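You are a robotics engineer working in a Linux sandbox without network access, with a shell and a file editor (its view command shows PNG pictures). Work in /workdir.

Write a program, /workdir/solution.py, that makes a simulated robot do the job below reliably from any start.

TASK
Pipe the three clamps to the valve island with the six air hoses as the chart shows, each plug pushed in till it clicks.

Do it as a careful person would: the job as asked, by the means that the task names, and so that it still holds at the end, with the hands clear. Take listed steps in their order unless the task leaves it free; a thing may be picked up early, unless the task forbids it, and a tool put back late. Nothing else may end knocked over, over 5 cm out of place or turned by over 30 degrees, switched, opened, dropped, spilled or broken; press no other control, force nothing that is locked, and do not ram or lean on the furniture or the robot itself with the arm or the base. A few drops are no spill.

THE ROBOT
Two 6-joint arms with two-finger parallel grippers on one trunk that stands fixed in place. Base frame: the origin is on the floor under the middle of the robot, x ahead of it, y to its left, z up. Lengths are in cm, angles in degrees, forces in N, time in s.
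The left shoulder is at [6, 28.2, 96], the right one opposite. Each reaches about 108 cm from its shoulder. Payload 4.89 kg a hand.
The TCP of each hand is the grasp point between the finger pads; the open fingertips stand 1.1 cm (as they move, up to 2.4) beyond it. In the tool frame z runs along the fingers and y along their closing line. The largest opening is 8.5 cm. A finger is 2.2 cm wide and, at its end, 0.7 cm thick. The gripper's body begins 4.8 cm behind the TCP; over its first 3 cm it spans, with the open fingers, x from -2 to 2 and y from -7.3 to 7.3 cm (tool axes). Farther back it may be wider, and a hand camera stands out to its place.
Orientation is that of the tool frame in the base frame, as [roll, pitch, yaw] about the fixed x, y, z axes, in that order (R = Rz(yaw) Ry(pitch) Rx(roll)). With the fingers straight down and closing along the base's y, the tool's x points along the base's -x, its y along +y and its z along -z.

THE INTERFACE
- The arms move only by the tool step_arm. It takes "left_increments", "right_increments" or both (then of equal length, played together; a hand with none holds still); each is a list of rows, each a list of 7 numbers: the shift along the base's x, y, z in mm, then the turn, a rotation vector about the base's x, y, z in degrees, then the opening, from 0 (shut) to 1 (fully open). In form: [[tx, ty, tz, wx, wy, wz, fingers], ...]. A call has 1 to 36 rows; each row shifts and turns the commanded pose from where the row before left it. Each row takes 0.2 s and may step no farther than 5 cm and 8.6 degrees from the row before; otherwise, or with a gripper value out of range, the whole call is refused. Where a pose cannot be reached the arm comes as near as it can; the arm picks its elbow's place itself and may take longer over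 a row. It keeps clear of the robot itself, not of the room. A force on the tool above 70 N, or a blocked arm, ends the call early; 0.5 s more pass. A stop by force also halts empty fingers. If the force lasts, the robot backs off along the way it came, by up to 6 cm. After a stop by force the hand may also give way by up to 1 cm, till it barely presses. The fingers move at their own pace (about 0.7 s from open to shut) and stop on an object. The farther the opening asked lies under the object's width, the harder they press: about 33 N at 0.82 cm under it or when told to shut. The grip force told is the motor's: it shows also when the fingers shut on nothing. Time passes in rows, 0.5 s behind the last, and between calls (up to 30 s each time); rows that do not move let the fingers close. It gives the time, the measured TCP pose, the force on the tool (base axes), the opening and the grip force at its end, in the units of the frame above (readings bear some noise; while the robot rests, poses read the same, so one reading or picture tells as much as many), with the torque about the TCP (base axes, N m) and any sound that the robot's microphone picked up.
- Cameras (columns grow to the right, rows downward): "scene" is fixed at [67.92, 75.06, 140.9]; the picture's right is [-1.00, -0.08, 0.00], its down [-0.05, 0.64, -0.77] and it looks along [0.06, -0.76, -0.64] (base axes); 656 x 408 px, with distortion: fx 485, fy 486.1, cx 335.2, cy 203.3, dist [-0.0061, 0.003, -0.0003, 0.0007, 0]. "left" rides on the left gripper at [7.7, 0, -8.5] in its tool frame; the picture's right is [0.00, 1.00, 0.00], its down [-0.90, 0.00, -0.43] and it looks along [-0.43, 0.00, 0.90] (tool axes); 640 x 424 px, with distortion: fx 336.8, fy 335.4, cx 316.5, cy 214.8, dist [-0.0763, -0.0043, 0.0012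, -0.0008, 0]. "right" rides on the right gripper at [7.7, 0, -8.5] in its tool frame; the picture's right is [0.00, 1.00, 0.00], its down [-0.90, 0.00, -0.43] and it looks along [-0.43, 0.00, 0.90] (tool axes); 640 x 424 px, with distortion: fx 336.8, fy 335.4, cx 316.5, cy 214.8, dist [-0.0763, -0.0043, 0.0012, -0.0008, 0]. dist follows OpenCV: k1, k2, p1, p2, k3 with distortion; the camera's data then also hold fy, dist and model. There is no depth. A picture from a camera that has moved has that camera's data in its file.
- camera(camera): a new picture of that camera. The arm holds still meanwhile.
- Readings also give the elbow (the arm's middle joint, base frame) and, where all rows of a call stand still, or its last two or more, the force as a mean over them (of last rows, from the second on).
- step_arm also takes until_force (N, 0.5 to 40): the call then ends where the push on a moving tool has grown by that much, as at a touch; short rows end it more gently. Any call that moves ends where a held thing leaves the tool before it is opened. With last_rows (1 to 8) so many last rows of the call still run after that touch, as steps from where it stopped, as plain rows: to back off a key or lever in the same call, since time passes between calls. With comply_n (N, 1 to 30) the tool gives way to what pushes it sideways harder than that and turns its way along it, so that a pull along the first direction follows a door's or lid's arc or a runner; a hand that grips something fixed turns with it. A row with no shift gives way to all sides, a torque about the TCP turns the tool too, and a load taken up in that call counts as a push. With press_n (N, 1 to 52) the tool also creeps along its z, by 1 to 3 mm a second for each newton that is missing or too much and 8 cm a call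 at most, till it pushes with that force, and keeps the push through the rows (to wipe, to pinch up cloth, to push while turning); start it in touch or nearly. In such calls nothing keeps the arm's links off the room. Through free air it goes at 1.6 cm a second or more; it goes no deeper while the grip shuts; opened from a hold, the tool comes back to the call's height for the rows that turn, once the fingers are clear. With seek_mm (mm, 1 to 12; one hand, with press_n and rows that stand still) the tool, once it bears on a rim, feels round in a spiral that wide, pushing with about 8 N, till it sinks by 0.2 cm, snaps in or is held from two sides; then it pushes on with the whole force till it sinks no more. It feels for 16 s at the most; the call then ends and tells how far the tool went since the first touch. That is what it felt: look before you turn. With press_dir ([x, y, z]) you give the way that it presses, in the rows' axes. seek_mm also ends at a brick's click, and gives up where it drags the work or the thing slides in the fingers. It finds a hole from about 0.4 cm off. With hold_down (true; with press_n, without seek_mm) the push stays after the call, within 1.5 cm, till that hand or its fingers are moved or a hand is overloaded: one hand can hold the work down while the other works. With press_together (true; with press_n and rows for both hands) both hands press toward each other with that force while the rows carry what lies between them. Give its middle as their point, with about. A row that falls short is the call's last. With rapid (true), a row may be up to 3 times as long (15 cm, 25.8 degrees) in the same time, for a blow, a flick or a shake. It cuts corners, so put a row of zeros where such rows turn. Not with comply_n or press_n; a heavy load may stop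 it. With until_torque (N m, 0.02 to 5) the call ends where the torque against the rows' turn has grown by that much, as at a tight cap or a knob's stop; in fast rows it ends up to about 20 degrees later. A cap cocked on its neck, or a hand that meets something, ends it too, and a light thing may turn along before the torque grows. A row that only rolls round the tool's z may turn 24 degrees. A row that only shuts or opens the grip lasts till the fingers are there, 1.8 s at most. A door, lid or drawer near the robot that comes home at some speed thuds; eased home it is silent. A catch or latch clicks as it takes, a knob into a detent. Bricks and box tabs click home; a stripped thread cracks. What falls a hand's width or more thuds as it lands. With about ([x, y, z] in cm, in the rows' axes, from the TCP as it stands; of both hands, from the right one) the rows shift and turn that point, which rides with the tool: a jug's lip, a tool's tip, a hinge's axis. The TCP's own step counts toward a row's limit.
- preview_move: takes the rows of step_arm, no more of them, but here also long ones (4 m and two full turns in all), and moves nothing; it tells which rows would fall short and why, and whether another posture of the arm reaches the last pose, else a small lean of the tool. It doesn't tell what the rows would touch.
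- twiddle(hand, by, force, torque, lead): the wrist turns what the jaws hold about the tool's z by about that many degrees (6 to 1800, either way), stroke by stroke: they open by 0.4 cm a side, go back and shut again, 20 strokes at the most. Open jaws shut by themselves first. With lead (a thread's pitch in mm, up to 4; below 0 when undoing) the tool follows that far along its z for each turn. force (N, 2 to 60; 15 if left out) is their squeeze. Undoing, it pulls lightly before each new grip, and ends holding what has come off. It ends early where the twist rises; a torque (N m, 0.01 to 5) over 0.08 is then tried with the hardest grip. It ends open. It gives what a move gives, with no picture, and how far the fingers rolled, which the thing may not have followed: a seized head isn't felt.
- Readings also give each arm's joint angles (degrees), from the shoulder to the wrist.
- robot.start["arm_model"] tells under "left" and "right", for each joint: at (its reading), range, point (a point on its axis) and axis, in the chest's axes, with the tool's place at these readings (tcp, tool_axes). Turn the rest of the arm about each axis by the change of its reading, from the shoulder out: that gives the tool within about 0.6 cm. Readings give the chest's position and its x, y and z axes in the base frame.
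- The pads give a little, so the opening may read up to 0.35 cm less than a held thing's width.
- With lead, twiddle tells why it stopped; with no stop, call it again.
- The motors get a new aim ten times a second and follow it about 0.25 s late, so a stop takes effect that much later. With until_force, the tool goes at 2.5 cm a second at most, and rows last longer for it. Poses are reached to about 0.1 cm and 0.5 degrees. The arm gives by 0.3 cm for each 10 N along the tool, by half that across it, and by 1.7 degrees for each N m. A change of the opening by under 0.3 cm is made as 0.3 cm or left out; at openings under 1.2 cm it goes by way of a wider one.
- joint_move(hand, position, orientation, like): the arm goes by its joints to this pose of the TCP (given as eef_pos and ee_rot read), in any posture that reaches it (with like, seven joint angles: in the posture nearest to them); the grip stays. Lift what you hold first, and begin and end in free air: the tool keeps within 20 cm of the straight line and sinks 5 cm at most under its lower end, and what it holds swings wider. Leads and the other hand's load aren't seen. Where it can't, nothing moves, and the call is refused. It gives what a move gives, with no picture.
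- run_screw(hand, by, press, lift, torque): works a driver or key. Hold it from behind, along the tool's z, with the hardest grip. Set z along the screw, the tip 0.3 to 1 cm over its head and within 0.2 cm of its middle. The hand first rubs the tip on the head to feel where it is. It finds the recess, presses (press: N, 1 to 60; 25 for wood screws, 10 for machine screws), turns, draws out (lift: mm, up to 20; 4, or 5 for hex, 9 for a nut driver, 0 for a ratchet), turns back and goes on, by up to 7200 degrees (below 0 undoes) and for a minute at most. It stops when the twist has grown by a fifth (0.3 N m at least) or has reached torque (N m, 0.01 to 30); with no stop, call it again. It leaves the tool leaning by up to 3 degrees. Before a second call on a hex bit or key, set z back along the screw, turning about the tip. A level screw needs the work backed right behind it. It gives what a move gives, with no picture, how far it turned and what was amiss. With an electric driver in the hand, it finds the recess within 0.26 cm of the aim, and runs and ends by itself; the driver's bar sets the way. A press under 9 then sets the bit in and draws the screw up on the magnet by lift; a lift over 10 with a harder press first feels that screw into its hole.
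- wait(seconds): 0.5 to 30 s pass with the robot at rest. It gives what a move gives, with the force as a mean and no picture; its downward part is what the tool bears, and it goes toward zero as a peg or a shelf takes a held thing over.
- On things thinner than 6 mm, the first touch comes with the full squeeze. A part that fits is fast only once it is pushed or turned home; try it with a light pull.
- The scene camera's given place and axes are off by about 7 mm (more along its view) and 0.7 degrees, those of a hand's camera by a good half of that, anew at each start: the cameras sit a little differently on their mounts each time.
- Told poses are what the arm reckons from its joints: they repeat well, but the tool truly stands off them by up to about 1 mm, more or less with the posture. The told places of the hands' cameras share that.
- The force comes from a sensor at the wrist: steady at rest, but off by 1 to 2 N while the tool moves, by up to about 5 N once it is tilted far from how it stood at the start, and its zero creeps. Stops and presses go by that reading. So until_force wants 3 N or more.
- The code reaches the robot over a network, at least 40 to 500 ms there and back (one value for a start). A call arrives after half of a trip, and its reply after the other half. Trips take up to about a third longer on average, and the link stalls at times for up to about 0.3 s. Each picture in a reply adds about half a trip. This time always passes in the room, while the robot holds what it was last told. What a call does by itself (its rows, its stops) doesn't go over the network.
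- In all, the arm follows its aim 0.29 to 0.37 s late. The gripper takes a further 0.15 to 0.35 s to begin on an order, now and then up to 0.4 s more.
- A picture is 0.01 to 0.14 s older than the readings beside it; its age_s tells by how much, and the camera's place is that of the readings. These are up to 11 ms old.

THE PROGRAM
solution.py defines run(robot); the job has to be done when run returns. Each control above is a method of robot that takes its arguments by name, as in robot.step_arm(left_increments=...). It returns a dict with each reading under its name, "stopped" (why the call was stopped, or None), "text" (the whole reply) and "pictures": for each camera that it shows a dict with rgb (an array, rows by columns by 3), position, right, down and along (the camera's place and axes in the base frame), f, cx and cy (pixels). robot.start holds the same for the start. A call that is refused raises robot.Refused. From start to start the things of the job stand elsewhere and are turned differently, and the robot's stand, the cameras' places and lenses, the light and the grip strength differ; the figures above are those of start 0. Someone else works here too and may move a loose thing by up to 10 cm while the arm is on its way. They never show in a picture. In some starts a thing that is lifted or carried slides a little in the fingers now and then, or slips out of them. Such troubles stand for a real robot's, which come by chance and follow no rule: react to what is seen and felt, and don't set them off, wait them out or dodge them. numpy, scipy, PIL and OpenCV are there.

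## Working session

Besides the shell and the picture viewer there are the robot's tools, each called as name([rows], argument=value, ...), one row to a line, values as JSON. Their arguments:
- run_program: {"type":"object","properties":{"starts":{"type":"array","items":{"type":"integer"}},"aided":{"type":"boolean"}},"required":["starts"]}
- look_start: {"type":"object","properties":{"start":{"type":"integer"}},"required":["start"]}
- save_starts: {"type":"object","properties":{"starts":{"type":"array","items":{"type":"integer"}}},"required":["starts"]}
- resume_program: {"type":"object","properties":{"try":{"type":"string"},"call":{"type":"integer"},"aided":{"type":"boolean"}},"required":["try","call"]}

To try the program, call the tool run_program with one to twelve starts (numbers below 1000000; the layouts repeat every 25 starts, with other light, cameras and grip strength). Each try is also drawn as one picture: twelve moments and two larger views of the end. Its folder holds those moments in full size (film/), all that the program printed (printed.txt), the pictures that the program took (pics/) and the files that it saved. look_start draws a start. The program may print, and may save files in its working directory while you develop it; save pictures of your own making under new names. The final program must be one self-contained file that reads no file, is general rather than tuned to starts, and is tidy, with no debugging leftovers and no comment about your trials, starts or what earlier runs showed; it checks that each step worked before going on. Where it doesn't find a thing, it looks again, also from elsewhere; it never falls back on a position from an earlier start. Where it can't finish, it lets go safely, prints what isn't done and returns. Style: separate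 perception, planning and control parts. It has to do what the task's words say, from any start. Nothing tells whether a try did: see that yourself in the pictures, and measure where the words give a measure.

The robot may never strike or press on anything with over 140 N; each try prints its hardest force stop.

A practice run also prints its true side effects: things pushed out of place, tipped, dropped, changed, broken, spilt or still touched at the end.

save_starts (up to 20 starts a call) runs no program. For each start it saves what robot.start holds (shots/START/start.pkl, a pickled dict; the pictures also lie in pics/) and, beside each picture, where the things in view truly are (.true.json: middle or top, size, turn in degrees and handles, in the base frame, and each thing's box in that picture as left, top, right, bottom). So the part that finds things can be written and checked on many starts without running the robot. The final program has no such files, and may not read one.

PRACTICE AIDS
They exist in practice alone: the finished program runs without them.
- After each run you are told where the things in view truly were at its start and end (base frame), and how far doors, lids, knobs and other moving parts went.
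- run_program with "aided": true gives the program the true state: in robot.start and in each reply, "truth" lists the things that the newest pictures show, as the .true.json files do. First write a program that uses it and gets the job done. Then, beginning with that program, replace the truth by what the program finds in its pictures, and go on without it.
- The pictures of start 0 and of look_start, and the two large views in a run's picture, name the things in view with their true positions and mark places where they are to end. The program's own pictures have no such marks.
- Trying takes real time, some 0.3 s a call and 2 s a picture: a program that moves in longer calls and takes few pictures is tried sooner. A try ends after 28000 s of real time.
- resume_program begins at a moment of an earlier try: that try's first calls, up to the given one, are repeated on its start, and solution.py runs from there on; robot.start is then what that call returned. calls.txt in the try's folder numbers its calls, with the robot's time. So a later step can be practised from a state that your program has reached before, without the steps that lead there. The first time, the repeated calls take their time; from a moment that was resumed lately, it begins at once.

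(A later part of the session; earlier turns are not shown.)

```bash
cd /workdir && ls src dev | head -80 && wc -l src/*.py && cat src/10_head.py src/60_scene.py
```

```text
dev:
ba0.py
base0.py
brief.py
build.sh
cal008.pkl
cap_held.py
col.py
dedupe.py
edit.py
extra.py
held009.pkl
hook.py
lib.py
mkresume.py
mp.py
obs0.pkl
offline.py
pics.py
replay.py
sheet.py
src_019
src_028
state.py
t1.py
t10.py
t11.py
t12.py
t13.py
t14.py
t15.py
t16.py
t17.py
t18.py
t19.py
t2.py
t3.py
t4.py
t5.py
t6.py
t7.py
t8.py
t9.py
tri0.py
unused.py

src:
10_head.py
20_view.py
30_ports.py
35_chart.py
40_plugs.py
50_hoses.py
60_scene.py
70_planning.py
80_control.py
    94 src/10_head.py
   124 src/20_view.py
   189 src/30_ports.py
    89 src/35_chart.py
   229 src/40_plugs.py
   130 src/50_hoses.py
   273 src/60_scene.py
   498 src/70_planning.py
   475 src/80_control.py
  2101 total
"""Pipe three clamps to a valve island with six push-in air hoses.

The program has three parts:
  perception  finds ports, labels, plugs and hoses in the hand cameras' pictures,
  planning    assigns hoses to ports and chooses hands, grasps and views,
  control     moves the arms, and grips, carries and pushes in the plugs.

Lengths are in cm and angles in degrees, in the robot's base frame.
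"""
import contextlib
import itertools
from dataclasses import dataclass, replace
from functools import cache, cached_property, partial

import cv2
import numpy as np
from scipy.optimize import least_squares, linear_sum_assignment
from scipy.spatial.transform import Rotation

HANDS = ("left", "right")
SIDE = {"left": 1.0, "right": -1.0}
COLOURS = ("blue", "red")
UP = np.array([0.0, 0.0, 1.0])

# The parts. A plug is a steel nipple, a coloured body and a steel ferrule.
BODY_RADIUS, BODY_LENGTH, BODY_BEVEL = 0.75, 2.8, 0.1
NIPPLE_RADIUS, NIPPLE_LENGTH = 0.28, 1.4
FERRULE_RADIUS, FERRULE_LENGTH = 0.55, 0.7
HOSE_RADIUS, HOSE_LENGTH = 0.24, 40.5
LATCH_TRAVEL = 0.6  # the last part of a plug's way into its port, which needs the firm push
SEATED_GAP = 0.08  # the most that a latched plug seems to stand out
RING_DIAMETER, PORT_PITCH = 1.55, 4.1
PORT_COUNT, PLUGS_PER_COLOUR = 12, 6
BENCH_DEPTH = 33.5  # from the ports to the front edge
LABEL_PLACE, LABEL_SIZE = (1.65, 2.0), (6.5, 1.7)  # behind and above a pair of ports; width and height

# The gripper, with the fingers nearly shut.
FINGER_REACH, FINGER_WIDTH, FINGER_THICKNESS = 2.35, 2.2, 0.7
FULL_OPENING = 8.5
CAMERA_PLACE = np.array([7.7, 0.0, -8.5])


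def other_hand(hand):
    return HANDS[1 - HANDS.index(hand)]


def other_colour(colour):
    return COLOURS[1 - COLOURS.index(colour)]


def unit(v):
    return v / np.linalg.norm(v, axis=-1, keepdims=True)


def turn(rotation_vector):
    return Rotation.from_rotvec(rotation_vector, degrees=True).as_matrix()


def turn_between(a, b):
    """The rotation vector that takes orientation a to orientation b."""
    return Rotation.from_matrix(b @ a.T).as_rotvec(degrees=True)


def direction(heading, pitch=0.0):
    h, p = np.radians(heading), np.radians(pitch)
    return np.stack([np.cos(h) * np.cos(p), np.sin(h) * np.cos(p), np.sin(p) + 0 * h], axis=-1)


def heading_of(v):
    return np.degrees(np.arctan2(v[..., 1], v[..., 0]))


def wrap(angle):
    return (angle + 180.0) % 360.0 - 180.0


def ramp(value, low, high):
    return np.clip((value - low) / (high - low), 0.0, 1.0)


def tool_axes(heading, tilt, lean=0.0):
    """Fingers down and closing across `heading`, swung `tilt` towards it and `lean` about it."""
    return turn([0, 0, heading]) @ turn([lean, 0, 0]) @ turn([0, -tilt, 0]) @ np.diag([-1.0, 1.0, -1.0])


@dataclass
class Pose:
    position: np.ndarray
    axes: np.ndarray

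    def moved(self, shift):
        return Pose(self.position + shift, self.axes)


# ---- what is known of the bench ------------------------------------------------------

class Row:
    """The frame of the row of ports: depth into the blocks, and distance to the left of the row's middle."""

    def __init__(self, ports):
        self.origin = (ports[0].position + ports[-1].position) / 2
        self.axis, self.across = ports[0].axis, np.cross(UP, ports[0].axis)
        self.heading = heading_of(self.axis)
        self.half_span = (ports[0].position - self.origin) @ self.across

    def local(self, points):
        return (points - self.origin) @ self.axis, (points - self.origin) @ self.across

    def to_edge(self, points):
        """How far inside the bench's front edge these places are."""
        return BENCH_DEPTH + self.local(points)[0]

    def point(self, depth, lateral, height):
        return (self.origin * (1, 1, 0) + np.multiply.outer(depth, self.axis)
                + np.multiply.outer(lateral, self.across) + height * UP)


@dataclass(eq=False)
class Hose:
    """Two plugs that belong together, and by how much the next best pairing is worse."""
    plugs: tuple
    margin: float


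def pairings(items):
    if not items:
        yield []
    for k in range(1, len(items)):
        for rest in pairings(items[1:k] + items[k + 1:]):
            yield [(items[0], items[k])] + rest


class Scene:
    """The ports, the plugs, and the evidence of which plugs share a hose."""

    def __init__(self, ports):
        self.ports, self.row = ports, Row(ports)
        self.partner = {}
        self.bench = None
        self.plugs, self.views = [], []
        self.votes, self.old_votes, self.traces = {}, {}, {}
        self.doubted = set()

    def loose(self):
        return [plug for plug in self.plugs if plug.port is None]

    def unlatched(self):
        return [plug for plug in self.plugs if plug.port and not plug.clicked]

    def free_ports(self):
        return [port for port in self.ports if all(plug.port is not port for plug in self.plugs)]

    def links(self):
        """The pairs of ports that a hose is to join, each with its left port first."""
        return [(port, self.partner[port]) for k, port in enumerate(self.ports) if self.partner[port] in self.ports[k:]]

    def block_top(self, points):
        """How high the blocks and the chart stand at these places."""
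        depth, lateral = self.row.local(points)
        rise = np.select([depth > 10, depth > 3, depth > -0.3], [30, 6, 2.4], -np.inf)
        return np.where(abs(lateral) < self.row.half_span + 3.4, self.row.origin[2] + rise, -np.inf)

    def top(self, points):
        """How high the blocks, the chart and the seated plugs stand at these places."""
        depth, lateral = self.row.local(points)
        top = self.block_top(points)
        for plug in self.plugs:
            if plug.port:
                near = (depth > -3.8) & (abs(lateral - self.row.local(plug.centre)[1]) < 1.1)
                top = np.where(near, np.maximum(top, self.row.origin[2] + 1.0), top)
        return top

    def in_sight(self, view, top, points):
        """Whether a camera sees these places on the bench past the things whose height `top` tells."""
        sight = view.position - points
        clear = np.ones(len(points), bool)
        for height in self.row.origin[2] + np.array([-3.0, -0.6, 0.0, 0.6, 2.0]):
            clear &= top(points + sight * ((height - points[:, 2]) / sight[:, 2])[:, None]) < height
        return clear

    def detect(self, views):
        """The loose plugs in these pictures, the clearest first, each once.

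        One in line with a seated plug counts only where both cameras see it, or where one is known to lie.
        """
        height = self.bench + BODY_RADIUS
        sightings = [(view, plug) for view in views
                     for plug in find_plugs(view, height, partial(self.in_sight, view, self.block_top))
                     if plug.score > 0.56]
        ranked = []
        for view, plug in sightings:
            confirmed = any(plug.coincides(other) for seen_in, other in sightings if seen_in.hand != view.hand)
            if confirmed or any(map(plug.coincides, self.loose())) or self.in_sight(view, self.top, plug.centre[None]):
                distance = np.linalg.norm(plug.centre - view.position)
                ranked.append((plug.score + 0.15 * confirmed - 0.004 * distance, plug))
        plugs = []
        for _, plug in sorted(ranked, key=lambda entry: -entry[0]):
            if all(np.linalg.norm(plug.centre - other.centre) > 1.2 for other in plugs):
                plugs.append(plug)
        return plugs

    def track(self, views):
        """Brings the loose plugs up to date with these pictures. One that should show but doesn't scores 0."""
        detected = self.detect(views)
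        for colour in COLOURS:
            own = [plug for plug in self.plugs if plug.colour == colour]
            known = [plug for plug in own if plug.port is None]
            found = [plug for plug in detected if plug.colour == colour][:PLUGS_PER_COLOUR - len(own) + len(known)]
            shown = [plug for plug in known if any(view.shows([plug.tip, plug.tail]).all() for view in views)]
            for plug in shown:
                plug.score = 0.0
            for limit, candidates in ((1.2, known), (np.inf, shown)):
                gaps = np.array([[np.linalg.norm(a.centre - b.centre) for b in found] for a in candidates])
                gaps = gaps.reshape(len(candidates), len(found))
                matches = [(candidates[i], found[j]) for i, j in zip(*linear_sum_assignment(np.minimum(gaps, limit)))
                           if gaps[i, j] < limit]
                for plug, sighting in matches:
                    plug.centre, plug.axis, plug.score = sighting.centre, sighting.axis, sighting.score
                    found.remove(sighting)
                    if plug in shown:
                        shown.remove(plug)
            self.plugs += found[:PLUGS_PER_COLOUR - len(own)]

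    def unfinished(self, colour):
        """The plugs of the hoses that still have a loose end."""
        free = self.free_ports()
        return [plug for plug in self.plugs
                if plug.colour == colour and (plug.port is None or self.partner[plug.port] in free)]

    def begin_survey(self):
        self.old_votes = {pair: 0.35 * (self.old_votes.get(pair, 0) + self.votes.get(pair, 0))
                          for pair in {*self.old_votes, *self.votes}}
        self.views, self.traces = [], {}

    def add_overviews(self, views):
        """Finds the loose plugs and traces their hoses, in these pictures and the survey's earlier ones."""
        self.views += views
        self.track(self.views)
        self.votes = {}
        for view, colour in itertools.product(self.views, COLOURS):
            plugs = [plug for plug in self.unfinished(colour) if view.frames(plug.tail)]
            costs = hose_costs(view, colour)
            for k, plug in enumerate(plugs[:-1]):
                traces = trace_hose(view, costs, plug, plugs[k + 1:], self.bench + HOSE_RADIUS)
                for other, (cost, course) in zip(plugs[k + 1:], traces):
                    pair = frozenset((plug, other))
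                    if WORST_TRACE - cost > self.votes.get(pair, 0):
                        self.votes[pair] = WORST_TRACE - cost
                        self.traces[plug, other] = course, view.position
                        self.traces[other, plug] = course[::-1], view.position

    def overhangs(self, plug):
        return self.row.to_edge(plug.centre) < 0

    def is_found(self, plug, mate):
        """Whether a plug is on the bench and showed clearly, or its hose led to where it is thought to lie."""
        return not self.overhangs(plug) and (plug.score > 0.65 or self.votes.get(frozenset((plug, mate)), 0) > 5)

    def other_courses(self, plug):
        """The courses in space of the hoses that have a plug's colour but are known to join other plugs."""
        seated = {other.port: other for other in self.plugs if other.port and other.colour == plug.colour}
        pairs = [hose.plugs for hose in self.hoses(plug.colour) if plug not in hose.plugs]
        pairs += [(seated[left], seated[right]) for left, right in self.links() if left in seated and right in seated]
        costs = [hose_costs(view, plug.colour) for view in self.views]
        for first, second in pairs:
            cost, course, view = best_trace(self.views, costs, first, second, self.bench + HOSE_RADIUS)
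            if cost < WORST_TRACE:
                yield lift_course(self.views, plug.colour, course, view.position)

    def follow_hose(self, plug, mate):
        """Takes a lost plug to lie at the far end of its mate's hose, which may hang over the bench's edge."""
        height, others, costs = self.bench + HOSE_RADIUS, list(self.other_courses(plug)), []
        for view in self.views:
            own = hose_costs(view, plug.colour)
            beyond = self.row.to_edge(view.on_plane(np.indices(own.shape)[::-1].transpose(1, 2, 0), height * UP)) < 0
            taken = np.zeros_like(own)
            for course in others:
                draw_beads(taken, view, course, 2 * HOSE_RADIUS, 0.5)
            costs.append(np.maximum(np.where(beyond, np.minimum(own, 0.15), own), taken))
        cost, course, view = best_trace(self.views, costs, mate, None, height)
        if cost < 2 * WORST_TRACE:
            self.traces[plug, mate] = course[::-1], view.position
            plug.axis, plug.score = unit(course[-1] - course[-5]), 0.0
            plug.centre = plug.centre - plug.tail + course[-1] + (BODY_RADIUS - HOSE_RADIUS) * UP

    def course(self, views, plug, mate):
        """Points along the hose from a plug to its mate; if it was not traced, along its first stretch only."""
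        if (plug, mate) in self.traces:
            return lift_course(views, plug.colour, *self.traces[plug, mate])
        return plug.tail - np.arange(12)[:, None] * TRACE_STEP * plug.axis - (BODY_RADIUS - HOSE_RADIUS) * UP

    def hoses(self, colour):
        """The likeliest way to pair the plugs of the hoses that are not finished."""
        plugs = self.unfinished(colour)
        plugs += [None] * (PLUGS_PER_COLOUR - sum(plug.colour == colour for plug in self.plugs))
        possible = [pairs for pairs in pairings(plugs) if not any(a and b and a.port and b.port for a, b in pairs)]
        ranked = sorted(((sum(self.votes.get(frozenset(pair), 0) + self.old_votes.get(frozenset(pair), 0)
                              for pair in pairs), pairs) for pairs in possible), key=lambda entry: -entry[0])
        best, chosen = ranked[0]
        return [Hose(pair, min((best - total for total, pairs in ranked if pair not in pairs), default=np.inf))
                for pair in chosen if None not in pair]

    @staticmethod
    def seat(plug, port, gap=0.0):
        seated = seated_plug(port, gap)
        plug.centre, plug.axis, plug.score, plug.port = seated.centre, seated.axis, 1.0, port

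    def unseat(self, plug):
        plug.centre = plug.centre * (1, 1, 0) + (self.bench + BODY_RADIUS) * UP - 3 * plug.axis
        plug.port, plug.clicked, plug.score = None, False, 0.0

    def check_seats(self, views):
        """Brings the plugs in the ports up to date with close pictures of the row.

        One that stands out only a little farther than the others is doubted once.
        """
        gaps = {}
        for plug in self.plugs:
            showing = [view for view in views if plug.port and view.shows([plug.port.position, plug.tail]).all()]
            if showing:
                gaps[plug] = find_seat_gap(showing, plug.port)
        usual = np.median([min(gap, 0.0) for gap in gaps.values() if gap is not None] or [0.0])
        for plug, gap in gaps.items():
            if gap is None:
                self.unseat(plug)
            elif not plug.clicked or gap > usual + (0.4 if plug in self.doubted else 0.11):
                self.doubted.add(plug)
                self.seat(plug, plug.port, gap)
                plug.clicked = False


class Crowding:
    """A map of what is in the fingers' way on the bench: 1 under a raised hose, less on one that lies flat."""

    CELL = 0.25
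    CORNER = (-BENCH_DEPTH - 3.5, -62.0)

    def __init__(self, scene, views, *ignored):
        """`ignored` are lines of points along things that are to be moved."""
        self.row = scene.row
        depth, lateral = np.meshgrid(np.arange(self.CORNER[0], 12, self.CELL),
                                     np.arange(self.CORNER[1], -self.CORNER[1], self.CELL))
        ground = scene.row.point(depth, lateral, scene.bench)
        others = np.ones(depth.shape, np.float32)
        for line in ignored:
            cv2.polylines(others, [np.round(self.cells(line)).astype(np.int32)], False, 0, int(1.5 / self.CELL))
        taken = np.max([occupancy(views, ground + height * UP) * (1.0 if height > 1.4 else 0.5)
                        for height in np.arange(HOSE_RADIUS, 4.3, 0.35)], axis=0)
        self.taken = np.maximum(taken * others, 0.6 * (scene.top(ground) > scene.bench)).astype(np.float32)
        self.blurred = {}

    def cells(self, points):
        return (np.stack(self.row.local(points), axis=-1) - self.CORNER) / self.CELL

    def around(self, points, blur):
        """The crowding at these places, averaged over about `blur` around each."""
        if blur not in self.blurred:
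            self.blurred[blur] = cv2.GaussianBlur(self.taken, (0, 0), blur / self.CELL)
        return View.sample(self.blurred[blur], self.cells(points), outside=1.0)

    def at_grips(self, centres, axes, doubt):
        """What it costs to grip plugs that lie, within `doubt`, at these poses."""
        along, across = (grid.ravel() for grid in np.meshgrid((-1.3, -0.4, 0.5), np.linspace(-1.8, 1.8, 7)))
        points = centres[:, None] + along[:, None] * axes[:, None] + across[:, None] * np.cross(UP, axes)[:, None]
        return 7.5 * self.around(points, doubt).mean(axis=1) + 0.3 * np.maximum(9.5 - self.row.to_edge(centres), 0)
```

```bash
cd /workdir && cat src/70_planning.py
```

```text
# ======================================================================================
# Planning
# ======================================================================================

class Kinematics:
    """One arm's joints, to tell which poses it reaches."""

    def __init__(self, model, readings):
        chest, frame = np.array(readings["chest position"]), np.array(readings["chest axes"]).T
        real = np.linalg.norm(model["axis"], axis=1) > 0.5
        self.points = np.array(model["point"])[real] @ frame.T + chest
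        self.axes = unit(np.array(model["axis"])[real]) @ frame.T
        self.home, self.limits = np.array(model["at"])[real], np.array(model["range"])[real]
        self.tool = Pose(frame @ model["tcp"] + chest, frame @ np.array(model["tool_axes"]).T)

    def forward(self, angles):
        """The tool's pose at these joint angles, and how it moves for a degree of each."""
        rotation, shift, points, axes = np.eye(3), np.zeros(3), [], []
        for point, axis, step in zip(self.points, self.axes, turn(self.axes * (angles - self.home)[:, None])):
            points.append(rotation @ point + shift)
            axes.append(rotation @ axis)
            rotation = rotation @ step
            shift = points[-1] - rotation @ point
        pose = Pose(rotation @ self.tool.position + shift, rotation @ self.tool.axes)
        return pose, np.hstack([np.radians(np.cross(axes, pose.position - points)), axes]).T

    def slack(self, target):
        """How many degrees the joints keep from their limits at a pose; 0 if it is out of reach."""
        angles = self.home
        for _ in range(40):
            pose, slope = self.forward(angles)
            error = np.append(target.position - pose.position, turn_between(pose.axes, target.axes))
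            if abs(error).max() < 0.05:
                return np.minimum(angles - self.limits[:, 0], self.limits[:, 1] - angles).min()
            step = np.linalg.solve(slope.T @ slope + 1e-4 * np.eye(len(angles)), slope.T @ error)
            angles = np.clip(angles + step / max(1, abs(step).max() / 25), *self.limits.T)
        return 0.0


def camera_pose(target, distance, heading, tilt):
    """The tool's pose that shows a point from nearly above, in the part of the picture that the fingers leave free."""
    axes = tool_axes(heading, tilt)
    sight = axes @ np.array([-np.sin(np.radians(15)), 0.0, np.cos(np.radians(15))])
    return Pose(target - distance * sight - axes @ CAMERA_PLACE, axes)


def parked_pose(scene, hand):
    return Pose(np.array([52.0, 42 * SIDE[hand], scene.row.origin[2] + 30]), tool_axes(0, 0))


# ---- which plug goes where -----------------------------------------------------------

@dataclass
class Job:
    plug: Plug
    port: Port
    hose: Hose

    @property
    def mate(self):
        """The plug at the other end of the hose."""
        return next(other for other in self.hose.plugs if other is not self.plug)


def is_certain(scene, job):
    """Whether a plug surely belongs in its port. Any plug does while no hose of its colour is half fitted."""
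    return job.hose.margin > 4 or not any(plug.port for plug in scene.unfinished(job.plug.colour))


def left_end_first(scene, hose):
    """A hose's plugs, the one first that must go to the left port if the hose is not to make a loop."""
    first, second = hose.plugs
    if (first, second) in scene.traces:
        to_left = wrap(np.diff(heading_of(np.diff(scene.traces[first, second][0], axis=0)))).sum() > 0
    else:
        to_left = (first.centre - second.centre) @ scene.row.across > 0
    return (first, second) if to_left else (second, first)


def hanging_lane(scene, depth, port):
    """How far to the left a fitted hose that hangs from a port runs at a depth."""
    lane, far_lane = (scene.row.local(end.position)[1] for end in (port, scene.partner[port]))
    return lane + (far_lane - lane) / 2 * ramp(-depth, 4, 19) ** 1.7


def cover(scene, place, port):
    """How much the hose that will hang from a port hinders the grip on a plug at a place (depth, lateral)."""
    weight = np.interp(-place[0], (6, 9, 14, 19, 22), (1.5, 1, 0.5, 0.3, 0))
    return weight * np.exp(-((place[1] - hanging_lane(scene, place[0], port)) / 3) ** 2)


def hooking(scene, place, port, link):
    """How likely a plug inside the bow of a link's hose is to pull that hose taut on its way to a port."""
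    left, right = (hanging_lane(scene, place[0], end) for end in link)
    inside = ramp(np.minimum(left - place[1], place[1] - right), -6, 1) * ramp(place[0], -21, -17)
    span = sum(np.hypot((port.position - end.position) @ scene.row.across, 6) for end in link)
    return inside * ramp(span - HOSE_LENGTH, 0, 10)


def opening_moves(scene, hose, link, links):
    """For each end of a hose going in first: the job, its own cost, and what each fitted link adds to that."""
    plugs = left_end_first(scene, hose)
    moves = []
    for first, outward in ((0, 1), (1, -1)):
        place, mate = (scene.row.local(plugs[k].centre) for k in (first, 1 - first))
        lane, far_lane = (scene.row.local(link[k].position)[1] for k in (first, 1 - first))
        dragged = (mate[0] - 0.4 * (place[0] + BODY_LENGTH / 2), lane + np.clip(mate[1] - lane, -22, 22))
        cost = (((lane - place[1]) ** 2 + (far_lane - dragged[1]) ** 2) / 35 ** 2 + abs(dragged[1] - mate[1]) / 10
                + 4 * ramp(outward * (place[1] - lane), -1, 4) + 1.3 * cover(scene, dragged, link[first]))
        covers = {other: sum(cover(scene, place, port) + 1.3 * cover(scene, dragged, port) for port in other)
                  + 3 * (hooking(scene, place, link[first], other) + hooking(scene, mate, link[1 - first], other))
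                  for other in links}
        moves.append((Job(plugs[first], link[first], hose), cost, covers))
    return moves


def plan_jobs(scene):
    """The plugs that can be pushed in next, with their ports, the most promising first.

    Hoses that have one end in come first. The others are ordered and shared out among the links
    so that as few loose plugs as possible come to lie under fitted hoses.
    """
    free = scene.free_ports()
    hoses = [hose for colour in COLOURS for hose in scene.hoses(colour)]
    begun = [Job(plug, scene.partner[mate.port], hose) for hose in hoses
             for plug, mate in (hose.plugs, hose.plugs[::-1]) if plug.port is None and mate.port]
    links = scene.links()
    open_links = frozenset(link for link in links if all(port in free for port in link))
    fresh = frozenset(hose for hose in hoses if not any(plug.port for plug in hose.plugs))
    moves = {(hose, link): opening_moves(scene, hose, link, links)
             for hose in hoses for link in links if hose in fresh and hose.plugs[0].colour == link[0].colour}

    @cache
    def choices(hoses_left, links_left):
        ranked = []
        for (hose, link), ends in moves.items():
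            if hose in hoses_left and link in links_left:
                later = choices(hoses_left - {hose}, links_left - {link})
                ranked += [(cost + sum(covers[other] for other in links if other not in links_left)
                            + (later[0][0] if later else 0), job) for job, cost, covers in ends]
        return sorted(ranked, key=lambda entry: entry[0])

    return begun + [job for _, job in choices(fresh, open_links)]


# ---- grasps --------------------------------------------------------------------------

TILTS = {15.0: 0.0, 0.0: 0.1, 25.0: 0.2}  # with the cost of each
LEAST_SLACK = 14.0
CARRY_HEIGHT = 6.3  # of the tool above the ports
SLIDING_GAP, DEEP_GAP, SHALLOW_GAP = 0.15, 0.2, 0.5  # under the fingertips
BODY_WIDTHS, HOSE_WIDTHS = (1.17, 1.65), (0.15, 0.63)  # as the gripper reads them


@dataclass
class Grasp:
    """Where the fingers close, from which opening, and the least and most that they may close to.

    Where there is no room to come down, they come down at the first pose of `slide`, nearly shut,
    and there spread and slide along. What they hold is then dragged along the bench by `shift`.
    """
    hand: str
    pose: Pose
    opening: float
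    widths: tuple
    cost: float = 0.0
    slide: tuple = ()
    entry_opening: float = 0.0
    shift: np.ndarray = None

    @property
    def touchdown(self):
        return (self.slide[0], self.entry_opening) if self.slide else (self.pose, self.opening)


def grip_pose(scene, point, heading, tilt, gap):
    """The pose that puts the middle of the pads at `point`, with the fingertips `gap` above the bench."""
    axes = tool_axes(heading, tilt)
    height = scene.bench + gap + FINGER_REACH * -axes[2, 2] + FINGER_WIDTH / 2 * abs(axes[2, 0])
    return Pose(point - axes[:, 2] * (height - point[2]) / -axes[2, 2], axes)


def plug_pose(scene, plug, tilt, gap=DEEP_GAP, back=0.35):
    """The pose that grips a plug by its body and leaves its front end free."""
    rise = plug.centre[2] - BODY_RADIUS - scene.bench
    return grip_pose(scene, plug.along(-back), plug.heading, tilt, max(gap, min(gap, DEEP_GAP) + rise))


def hand_is_clear(scene, pose, opening):
    """Whether fingers, knuckles and camera keep off the blocks and the seated plugs at a pose."""
    half = opening / 2
    boxes = [(0.0, 1.2, half + 0.8, FINGER_REACH), (0.0, 1.2, half + 1.3, 0.3), (0.0, 2.0, half + 2.8, -2.0),
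             (0.0, 3.5, 6.8, -4.8), (CAMERA_PLACE[0], 2.5, 3.0, CAMERA_PLACE[2] + 1.5)]
    points = [(middle + a * x, b * y, z) for middle, x, y, z in boxes for a in (-1, 0, 1) for b in (-1, -0.5, 0.5, 1)]
    points = pose.position + np.array(points) @ pose.axes.T
    return (points[:, 2] > scene.top(points)).all()


def hindrance(scene, clutter, pose, opening, between=1.0):
    """The areas under the fingers that other things take: at any height, and well above the bench.

    What lies between the fingers counts with the weight `between`.
    """
    outer = opening / 2 + FINGER_THICKNESS
    along = np.linspace(-1, 1, 13) * (FINGER_WIDTH / 2 + 0.1)
    across = np.linspace(-1, 1, 41) * (outer + 0.1)
    heights = np.array([0.5, *np.arange(1.4, 4.3, 0.35)])
    section = pose.position + along[:, None, None] * pose.axes[:, 0] + across[:, None] * pose.axes[:, 1]
    drops = (scene.bench + heights[:, None, None] - section[..., 2]) / pose.axes[2, 2]
    points = section + drops[..., None] * pose.axes[:, 2]
    low, high = clutter.on_bench(points[0]), clutter.in_air(points[1:]).max(axis=0)
    weights = np.select([abs(across) < opening / 2, abs(across) < outer - 0.25], [between, 1.0], 0.3)
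    cell = (along[1] - along[0]) * (across[1] - across[0]) * weights
    return (np.maximum(low, high) * cell).sum(), (high * cell).sum()


def taken_along(clutter, plug, start, end, half_width):
    """Stations along a plug's axis, and the area that other things take at each within a strip round the axis."""
    stations, across = np.arange(start, end, 0.1), np.arange(-half_width, half_width + 0.05, 0.1)
    points = plug.along(stations)[:, None] + across[:, None] * direction(plug.heading + 90)
    return stations, 0.01 * clutter.on_bench(points).sum(axis=1)


def failed_before(failures, pose):
    return 2.0 * sum(np.exp(-(np.linalg.norm((pose.position - failure)[:2]) / 1.8) ** 2) for failure in failures)


def clutter_round(scene, views, plug, lead):
    others = [other for other in scene.loose() if (other.centre != plug.centre).any()]
    return Clutter(views, plug.colour, lead, plug, others)


def direct_grips(scene, clutter, plug, hand, tilts):
    """Grips that come straight down on a plug's body. A shallow one stays above hoses that lie on the bench."""
    spreads = ((2.7, 0), (2.2, 0), (2.7, 0.3), (2.7, -0.3))
    for tilt, (opening, offset), back in itertools.product(tilts, spreads, (0.35, 0.8)):
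        for gap in (DEEP_GAP, SHALLOW_GAP) if tilt == 0 else (DEEP_GAP,):
            pose = plug_pose(scene, plug, tilt, gap, back).moved(offset * direction(plug.heading + 90))
            anywhere, high = hindrance(scene, clutter, pose, opening)
            cost = 3 * anywhere if gap == DEEP_GAP else 0.6 + 0.3 * anywhere + 2 * high
            yield Grasp(hand, pose, opening, BODY_WIDTHS,
                        cost + TILTS[tilt] + 0.1 * (2.7 - opening + abs(offset) + back - 0.35))


def sliding_grips(scene, clutter, plug, lead, hand, tilt):
    """Grips that come down on a plug's line, before or behind it, and push other hoses aside on their way to it."""
    side = direction(plug.heading + 90)
    entries = [(plug.along(2.75), plug.heading, 1.0), (plug.along(-2.8), plug.heading, 1.65)]
    entries += [(plug.along(ahead) + offset * side, plug.heading, 0.0)
                for ahead in (4.3, 5.3, 6.5) for offset in (0, -0.5, 0.5)]
    entries += [(lead[k], heading_of(lead[k - 3] - lead[k + 3]), 1.0) for k in range(6, len(lead) - 3, 3)]
    for point, heading, opening in entries:
        entry = grip_pose(scene, point, heading, 0.0, SLIDING_GAP)
        station = (point - plug.centre) @ plug.axis
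        back = 0.65 if station > 0 else 0.2  # the plug gives way a little to the sliding fingers
        upright, pose = (plug_pose(scene, plug, angle, SLIDING_GAP, back) for angle in (0.0, tilt))
        uphill = sorted(np.sign(station) * np.array([BODY_LENGTH / 2, abs(station) - FINGER_WIDTH / 2]))
        cost = (0.25 + 0.04 * abs(station) + 0.3 * abs((point - plug.centre) @ side)
                + 4 * hindrance(scene, clutter, entry, opening)[0]
                + 1.2 * taken_along(clutter, plug, *uphill, 0.9)[1].sum()
                + 0.1 * taken_along(clutter, plug, *sorted((0, station)), 1.9)[1].sum())
        yield Grasp(hand, pose, 2.5, BODY_WIDTHS, cost, (entry, upright), opening)


def plan_draw_back(scene, clutter, plug, grasp):
    """The shift that brings a gripped plug's nose out from under other hoses and the ports' collars, or None."""
    entry = (grasp.touchdown[0].position - plug.centre) @ plug.axis
    if grasp.slide and entry > 0:
        return None
    end = BODY_LENGTH / 2 + NIPPLE_LENGTH + 0.5
    stations, areas = taken_along(clutter, plug, min(entry, 0) + FINGER_WIDTH / 2, end, 1.0)
    distance = min(end + 0.5 - stations[np.cumsum(areas) > 0.05][0], 6.0) if areas.sum() > 0.1 else 0.0
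    if scene.block_top(plug.tip + 0.6 * scene.row.axis) > scene.bench:
        distance = max(distance, 1.5)
    shifts = np.arange(distance, 0, -1)[:, None] * -direction(plug.heading)
    return next((shift for shift in shifts if hand_is_clear(scene, grasp.pose.moved(shift), 2 * BODY_RADIUS)), None)


def plan_grip(scene, arms, views, plug, hand, tilts, failures):
    """The least hindered way to take a plug by its body, or None."""
    if not tilts or plug.score == 0:
        return None
    lead = find_lead(views[0], plug)[0]
    clutter = clutter_round(scene, views, plug, lead)
    grasps = [*direct_grips(scene, clutter, plug, hand, tilts),
              *sliding_grips(scene, clutter, plug, lead, hand, min(tilts))]
    for grasp in grasps:
        grasp.cost += failed_before(failures, grasp.touchdown[0])
    for grasp in sorted(grasps, key=lambda grasp: grasp.cost):
        if (all(hand_is_clear(scene, pose, grasp.opening) for pose in (grasp.pose, *grasp.slide))
                and reach_of(arms, hand, (grasp.pose, *grasp.slide)) >= LEAST_SLACK / 2):
            grasp.shift = plan_draw_back(scene, clutter, plug, grasp)
            return grasp
    return None


def plan_any_grip(scene, arms, views, plug, failures):
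    """The least hindered way to take a plug with either hand, only to lay it down elsewhere; or None."""
    grasps = [plan_grip(scene, arms, views, plug, hand, [0.0], failures) for hand in HANDS]
    return min(filter(None, grasps), key=lambda grasp: grasp.cost, default=None)


def in_tool(plug, tool):
    return Plug(plug.colour, (plug.centre - tool.position) @ tool.axes, plug.axis @ tool.axes)


def as_gripped(plug, tool):
    """A plug's pose in the tool's frame once the pads have centred it."""
    held = in_tool(plug, tool)
    return Plug(plug.colour, held.centre * (1, 0, 1), unit(held.axis * (1, 0, 1)))


def in_base(held, tool):
    return Plug(held.colour, tool.position + tool.axes @ held.centre, tool.axes @ held.axis)


def tilt_of(held):
    """How far the fingers are swung towards the nose of the plug that they hold."""
    return np.degrees(np.arcsin(held.axis[2]))


def nose_room(held):
    """How far the body of a held plug stands out in front of the fingers."""
    return BODY_LENGTH / 2 + (held.centre - (-FINGER_WIDTH / 2, 0, FINGER_REACH)) @ held.axis


def placing_pose(held, target):
    """The tool's pose that brings a held plug to the pose of `target`."""
    axes = tool_axes(target.heading, tilt_of(held))
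    axes = Rotation.align_vectors([target.axis], [axes @ held.axis])[0].as_matrix() @ axes
    return Pose(target.centre - axes @ held.centre, axes)


def plan_regrip(scene, tool, plug, opening):
    """A better place for the fingers along a plug that has moved on the bench between them; None if this one does."""
    surplus = nose_room(in_tool(plug, tool)) - 0.75
    pose = tool.moved(surplus * direction(plug.heading))
    return pose if abs(surplus) > 0.5 and hand_is_clear(scene, pose, opening) else None


def plan_seating(arm, held, port):
    """The tool's pose that seats a held plug; None if the plug has slid or swung too far in the fingers."""
    home = placing_pose(held, seated_plug(port))
    usable = -6 < tilt_of(held) < 42 and 0.15 - LATCH_TRAVEL < nose_room(held) < 1.8
    return home if usable and arm.slack(home) >= LEAST_SLACK / 2 else None


def reach_of(arms, hand, poses):
    """The least slack of an arm at these poses and above them; 0 where it would have to cross far over."""
    if min(SIDE[hand] * pose.position[1] for pose in poses) < -22:
        return 0.0
    return min(arms[hand].slack(pose.moved(rise * UP)) for pose in poses for rise in (0, 8))


def choose_hand(scene, arms, plug, port):
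    """The hand that best reaches both a plug and its port, and the tilts at which it does: none if it doesn't."""
    options = []
    for hand in HANDS:
        slacks = {}
        for tilt in TILTS:
            pose = plug_pose(scene, plug, tilt)
            slacks[tilt] = reach_of(arms, hand, (pose, placing_pose(in_tool(plug, pose), seated_plug(port))))
        options.append((sum(min(slack, 60) for slack in slacks.values()) + 0.01 * SIDE[hand] * plug.centre[1], hand,
                        [tilt for tilt, slack in slacks.items() if slack >= LEAST_SLACK]))
    return max(options)[1:]


# ---- carrying ------------------------------------------------------------------------

def plan_carry(scene, start, goal):
    """The way for a held plug: up, back from the blocks, over the other hoses, and down to the goal."""
    high = goal.moved((scene.row.origin[2] + CARRY_HEIGHT - goal.position[2]) * UP)
    lifted = start.moved((high.position - start.position) * UP)
    retreat = min((high.position - lifted.position) @ scene.row.axis, 0) * scene.row.axis
    return [lifted, lifted.moved(retreat), high, goal]


def plan_unhooking(scene, caught, path):
    """Two legs that free a carried plug of a hose hooked behind it: ease off and turn, then go on nose first."""
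    lifted, _, high, goal = path
    way = unit((high.position - lifted.position) * (1, 1, 0) + 0.01 * scene.row.axis)
    axes = turn([0, 0, np.clip(wrap(heading_of(way) - scene.row.heading), -70, 70)]) @ goal.axes
    eased = caught.moved(-min(4, (caught.position - lifted.position) @ way) * way)
    return [eased, Pose(eased.position, axes)], [Pose(high.position - 3 * scene.row.axis, axes), high, goal]


# ---- bringing a plug into the open ---------------------------------------------------

def facing_row(scene, heading):
    """Of a heading and its reverse, the one that points more towards the ports."""
    return scene.row.heading + (heading - scene.row.heading + 90) % 180 - 90


def end_grasps(scene, views, plug, failures):
    """Grasps along a plug that are only good for dragging it. A hose above it may come between the fingers."""
    clutter = clutter_round(scene, views, plug, find_lead(views[0], plug)[0])
    parts = {-2.6: FERRULE_RADIUS, -1.6: BODY_RADIUS, 0.0: BODY_RADIUS, 1.6: BODY_RADIUS, 2.6: NIPPLE_RADIUS}
    spreads = ((0.9, 0), (1.5, 0), (1.5, 0.3), (1.5, -0.3), (2.2, 0.65), (2.2, -0.65))
    for station, radius in parts.items():
        point, grasps = plug.along(station), []
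        for tilt, (room, offset) in itertools.product((0.0, 20.0, 35.0), spreads):
            middle, opening = point + offset * direction(plug.heading + 90), 2 * radius + room
            pose = grip_pose(scene, middle, facing_row(scene, plug.heading), tilt, DEEP_GAP)
            if hand_is_clear(scene, pose, opening):
                blocked = hindrance(scene, clutter, pose, opening, between=0.15)[0]
                cost = 0.5 + 0.2 * room + 0.01 * tilt + 3 * blocked + failed_before(failures, pose)
                grasps.append(Grasp("", pose, opening, (HOSE_WIDTHS[0], BODY_WIDTHS[1]), cost))
        if grasps:
            yield min(grasps, key=lambda grasp: grasp.cost), point, 0.0


def hose_grasps(scene, views, plug, course, failures):
    """Grasps along a plug's hose, each with its point on the hose and the length of hose before it."""
    for index in range(3, min(len(course) - 3, 56), 2):
        tangent = unit(course[index + 3] - course[index - 3])
        point, sureness = centre_on_hose(views, plug.colour, course[index], tangent, scene.bench + HOSE_RADIUS)
        gap = max(point[2] - scene.bench - 1.3, 0.1)
        in_air = gap > 0.6
        pose = grip_pose(scene, point, facing_row(scene, heading_of(tangent)), 0.0, gap)
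        opening = 1.8 if in_air else 1.3
        shown = [view for view in views if view.shows(point + 1.5 * direction(np.arange(0, 360, 45))).all()]
        if (len(shown) > 1 and sureness > 0.6 and scene.row.to_edge(point) > 2.5
                and hand_is_clear(scene, pose, opening)):
            shown.sort(key=lambda view: np.linalg.norm(view.position - point))
            stretch = point + np.linspace(-3, 3, 25)[:, None] * tangent
            anywhere, high = hindrance(scene, Clutter(shown, plug.colour, stretch, None, scene.loose()), pose, opening)
            cost = (4 * (high if in_air else anywhere) + 2 * (1 - sureness) + abs(tangent[2]) + 0.02 * index
                    + failed_before(failures, pose))
            yield Grasp("", pose, opening, HOSE_WIDTHS, cost), point, index * TRACE_STEP


def dragged_plugs(plug, point, length, shifts):
    """Where a plug comes to lie, and which way it points, when its hose is dragged at `point` by each shift."""
    chords = (plug.centre - point - shifts) * (1, 1, 0)
    leash = (np.linalg.norm((plug.centre - point)[:2]) + length + BODY_LENGTH / 2 + FERRULE_LENGTH) / 2
    trailed = -unit(chords) * np.maximum(np.linalg.norm(chords, axis=1, keepdims=True) - leash, 0)
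    stiffness = np.exp(-length / 7)
    moves = stiffness * shifts + (1 - stiffness) * trailed
    swing = (1 - stiffness) * ramp(np.linalg.norm(trailed, axis=1, keepdims=True), 0, 8)
    return plug.centre + moves, unit((1 - swing) * plug.axis + swing * unit(chords))


def haul_options(scene, views, job, failures):
    """The ways to drag a plug elsewhere, each with its cost, its grasp, its shift and where it leaves the plug."""
    plug, mate = job.plug, job.mate
    course = scene.course(views, plug, mate)
    movable = course[:max(len(course) - 12, 12)] if mate.port else course
    crowding = Crowding(scene, views, np.array([plug.tip, *movable]))
    shifts = np.array([distance * direction(scene.row.heading + 180 + angle)
                       for distance in (5, 7, 9, 12, 15) for angle in range(-105, 106, 15)])
    shares = np.linspace(0.1, 1, 14)[:, None, None]
    fitted = [link for link in scene.links() if not set(link) & set(scene.free_ports())]
    on_plug = end_grasps(scene, views, plug, failures) if plug.score else ()
    for grasp, point, length in (*on_plug, *hose_grasps(scene, views, plug, course, failures)):
        centres, axes = dragged_plugs(plug, point, length, shifts)
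        moves = centres - plug.centre
        costs = (grasp.cost + 0.6 * crowding.at_grips(centres, axes, min(0.5 + 0.25 * (length // 2), 1.75))
                 + 5 * crowding.around(point + shares * shifts, 0.75).max(axis=0)
                 + crowding.around(plug.centre + shares[4:] * moves, 0.75).max(axis=0)
                 + 3 * ramp(-np.linalg.norm(moves, axis=1), -6, 0) + 0.015 * np.linalg.norm(shifts, axis=1)
                 + ramp(abs(wrap(heading_of(axes) - scene.row.heading)), 50, 130)
                 + sum(2 * hooking(scene, scene.row.local(centres), job.port, link) for link in fitted))
        if mate.port:
            costs[np.linalg.norm(point + shifts - mate.tail, axis=1) > HOSE_LENGTH - length - 2] = np.inf
        yield from ((cost, grasp, shift, Plug(plug.colour, centre, axis))
                    for cost, shift, centre, axis in zip(costs, shifts, centres, axes) if cost < 12)


def plan_haul(scene, arms, views, job, failures):
    """The best way to drag a plug, by its hose or one of its ends, to where it can be gripped; or None."""
    best = None
    for cost, grasp, shift, moved in sorted(haul_options(scene, views, job, failures), key=lambda option: option[0]):
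        if best and cost >= best.cost:
            break
        poses = [grasp.pose.moved(share * shift) for share in (0, 0.5, 1)]
        if not all(hand_is_clear(scene, pose, grasp.opening) for pose in poses):
            continue
        slack, hand = max((reach_of(arms, hand, poses[::2]), hand) for hand in HANDS)
        if slack >= LEAST_SLACK:
            if not choose_hand(scene, arms, moved, job.port)[1]:
                cost += 1 + 0.03 * abs((moved.centre - job.port.position) @ scene.row.across)
            if best is None or cost < best.cost:
                best = replace(grasp, hand=hand, cost=cost, shift=shift)
    return best


def plan_put_down(scene, arms, grasp, held, port, heading):
    """The pose that lays a held plug on an open part of the bench before its port, with slack in its hose."""
    lane = scene.row.local(port.position)[1]
    depth, lateral = (grid.ravel() for grid in np.meshgrid(np.arange(-22.0, -7.0), lane + np.arange(-14.0, 15.0)))
    spots = scene.row.point(depth, lateral, scene.bench + BODY_RADIUS)
    stretch = np.linalg.norm(spots - scene.partner[port].position, axis=1)
    costs = (Crowding(scene, scene.views).at_grips(spots, np.tile(direction(heading), (len(spots), 1)), 1.0)
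             + 0.03 * (abs(lateral - lane) - depth) + ramp(stretch, 24, 34))
    poses = (placing_pose(held, Plug(held.colour, spots[k], direction(heading))) for k in np.argsort(costs))
    return next((pose for pose in poses if reach_of(arms, grasp.hand, [pose]) >= LEAST_SLACK), grasp.pose)
```

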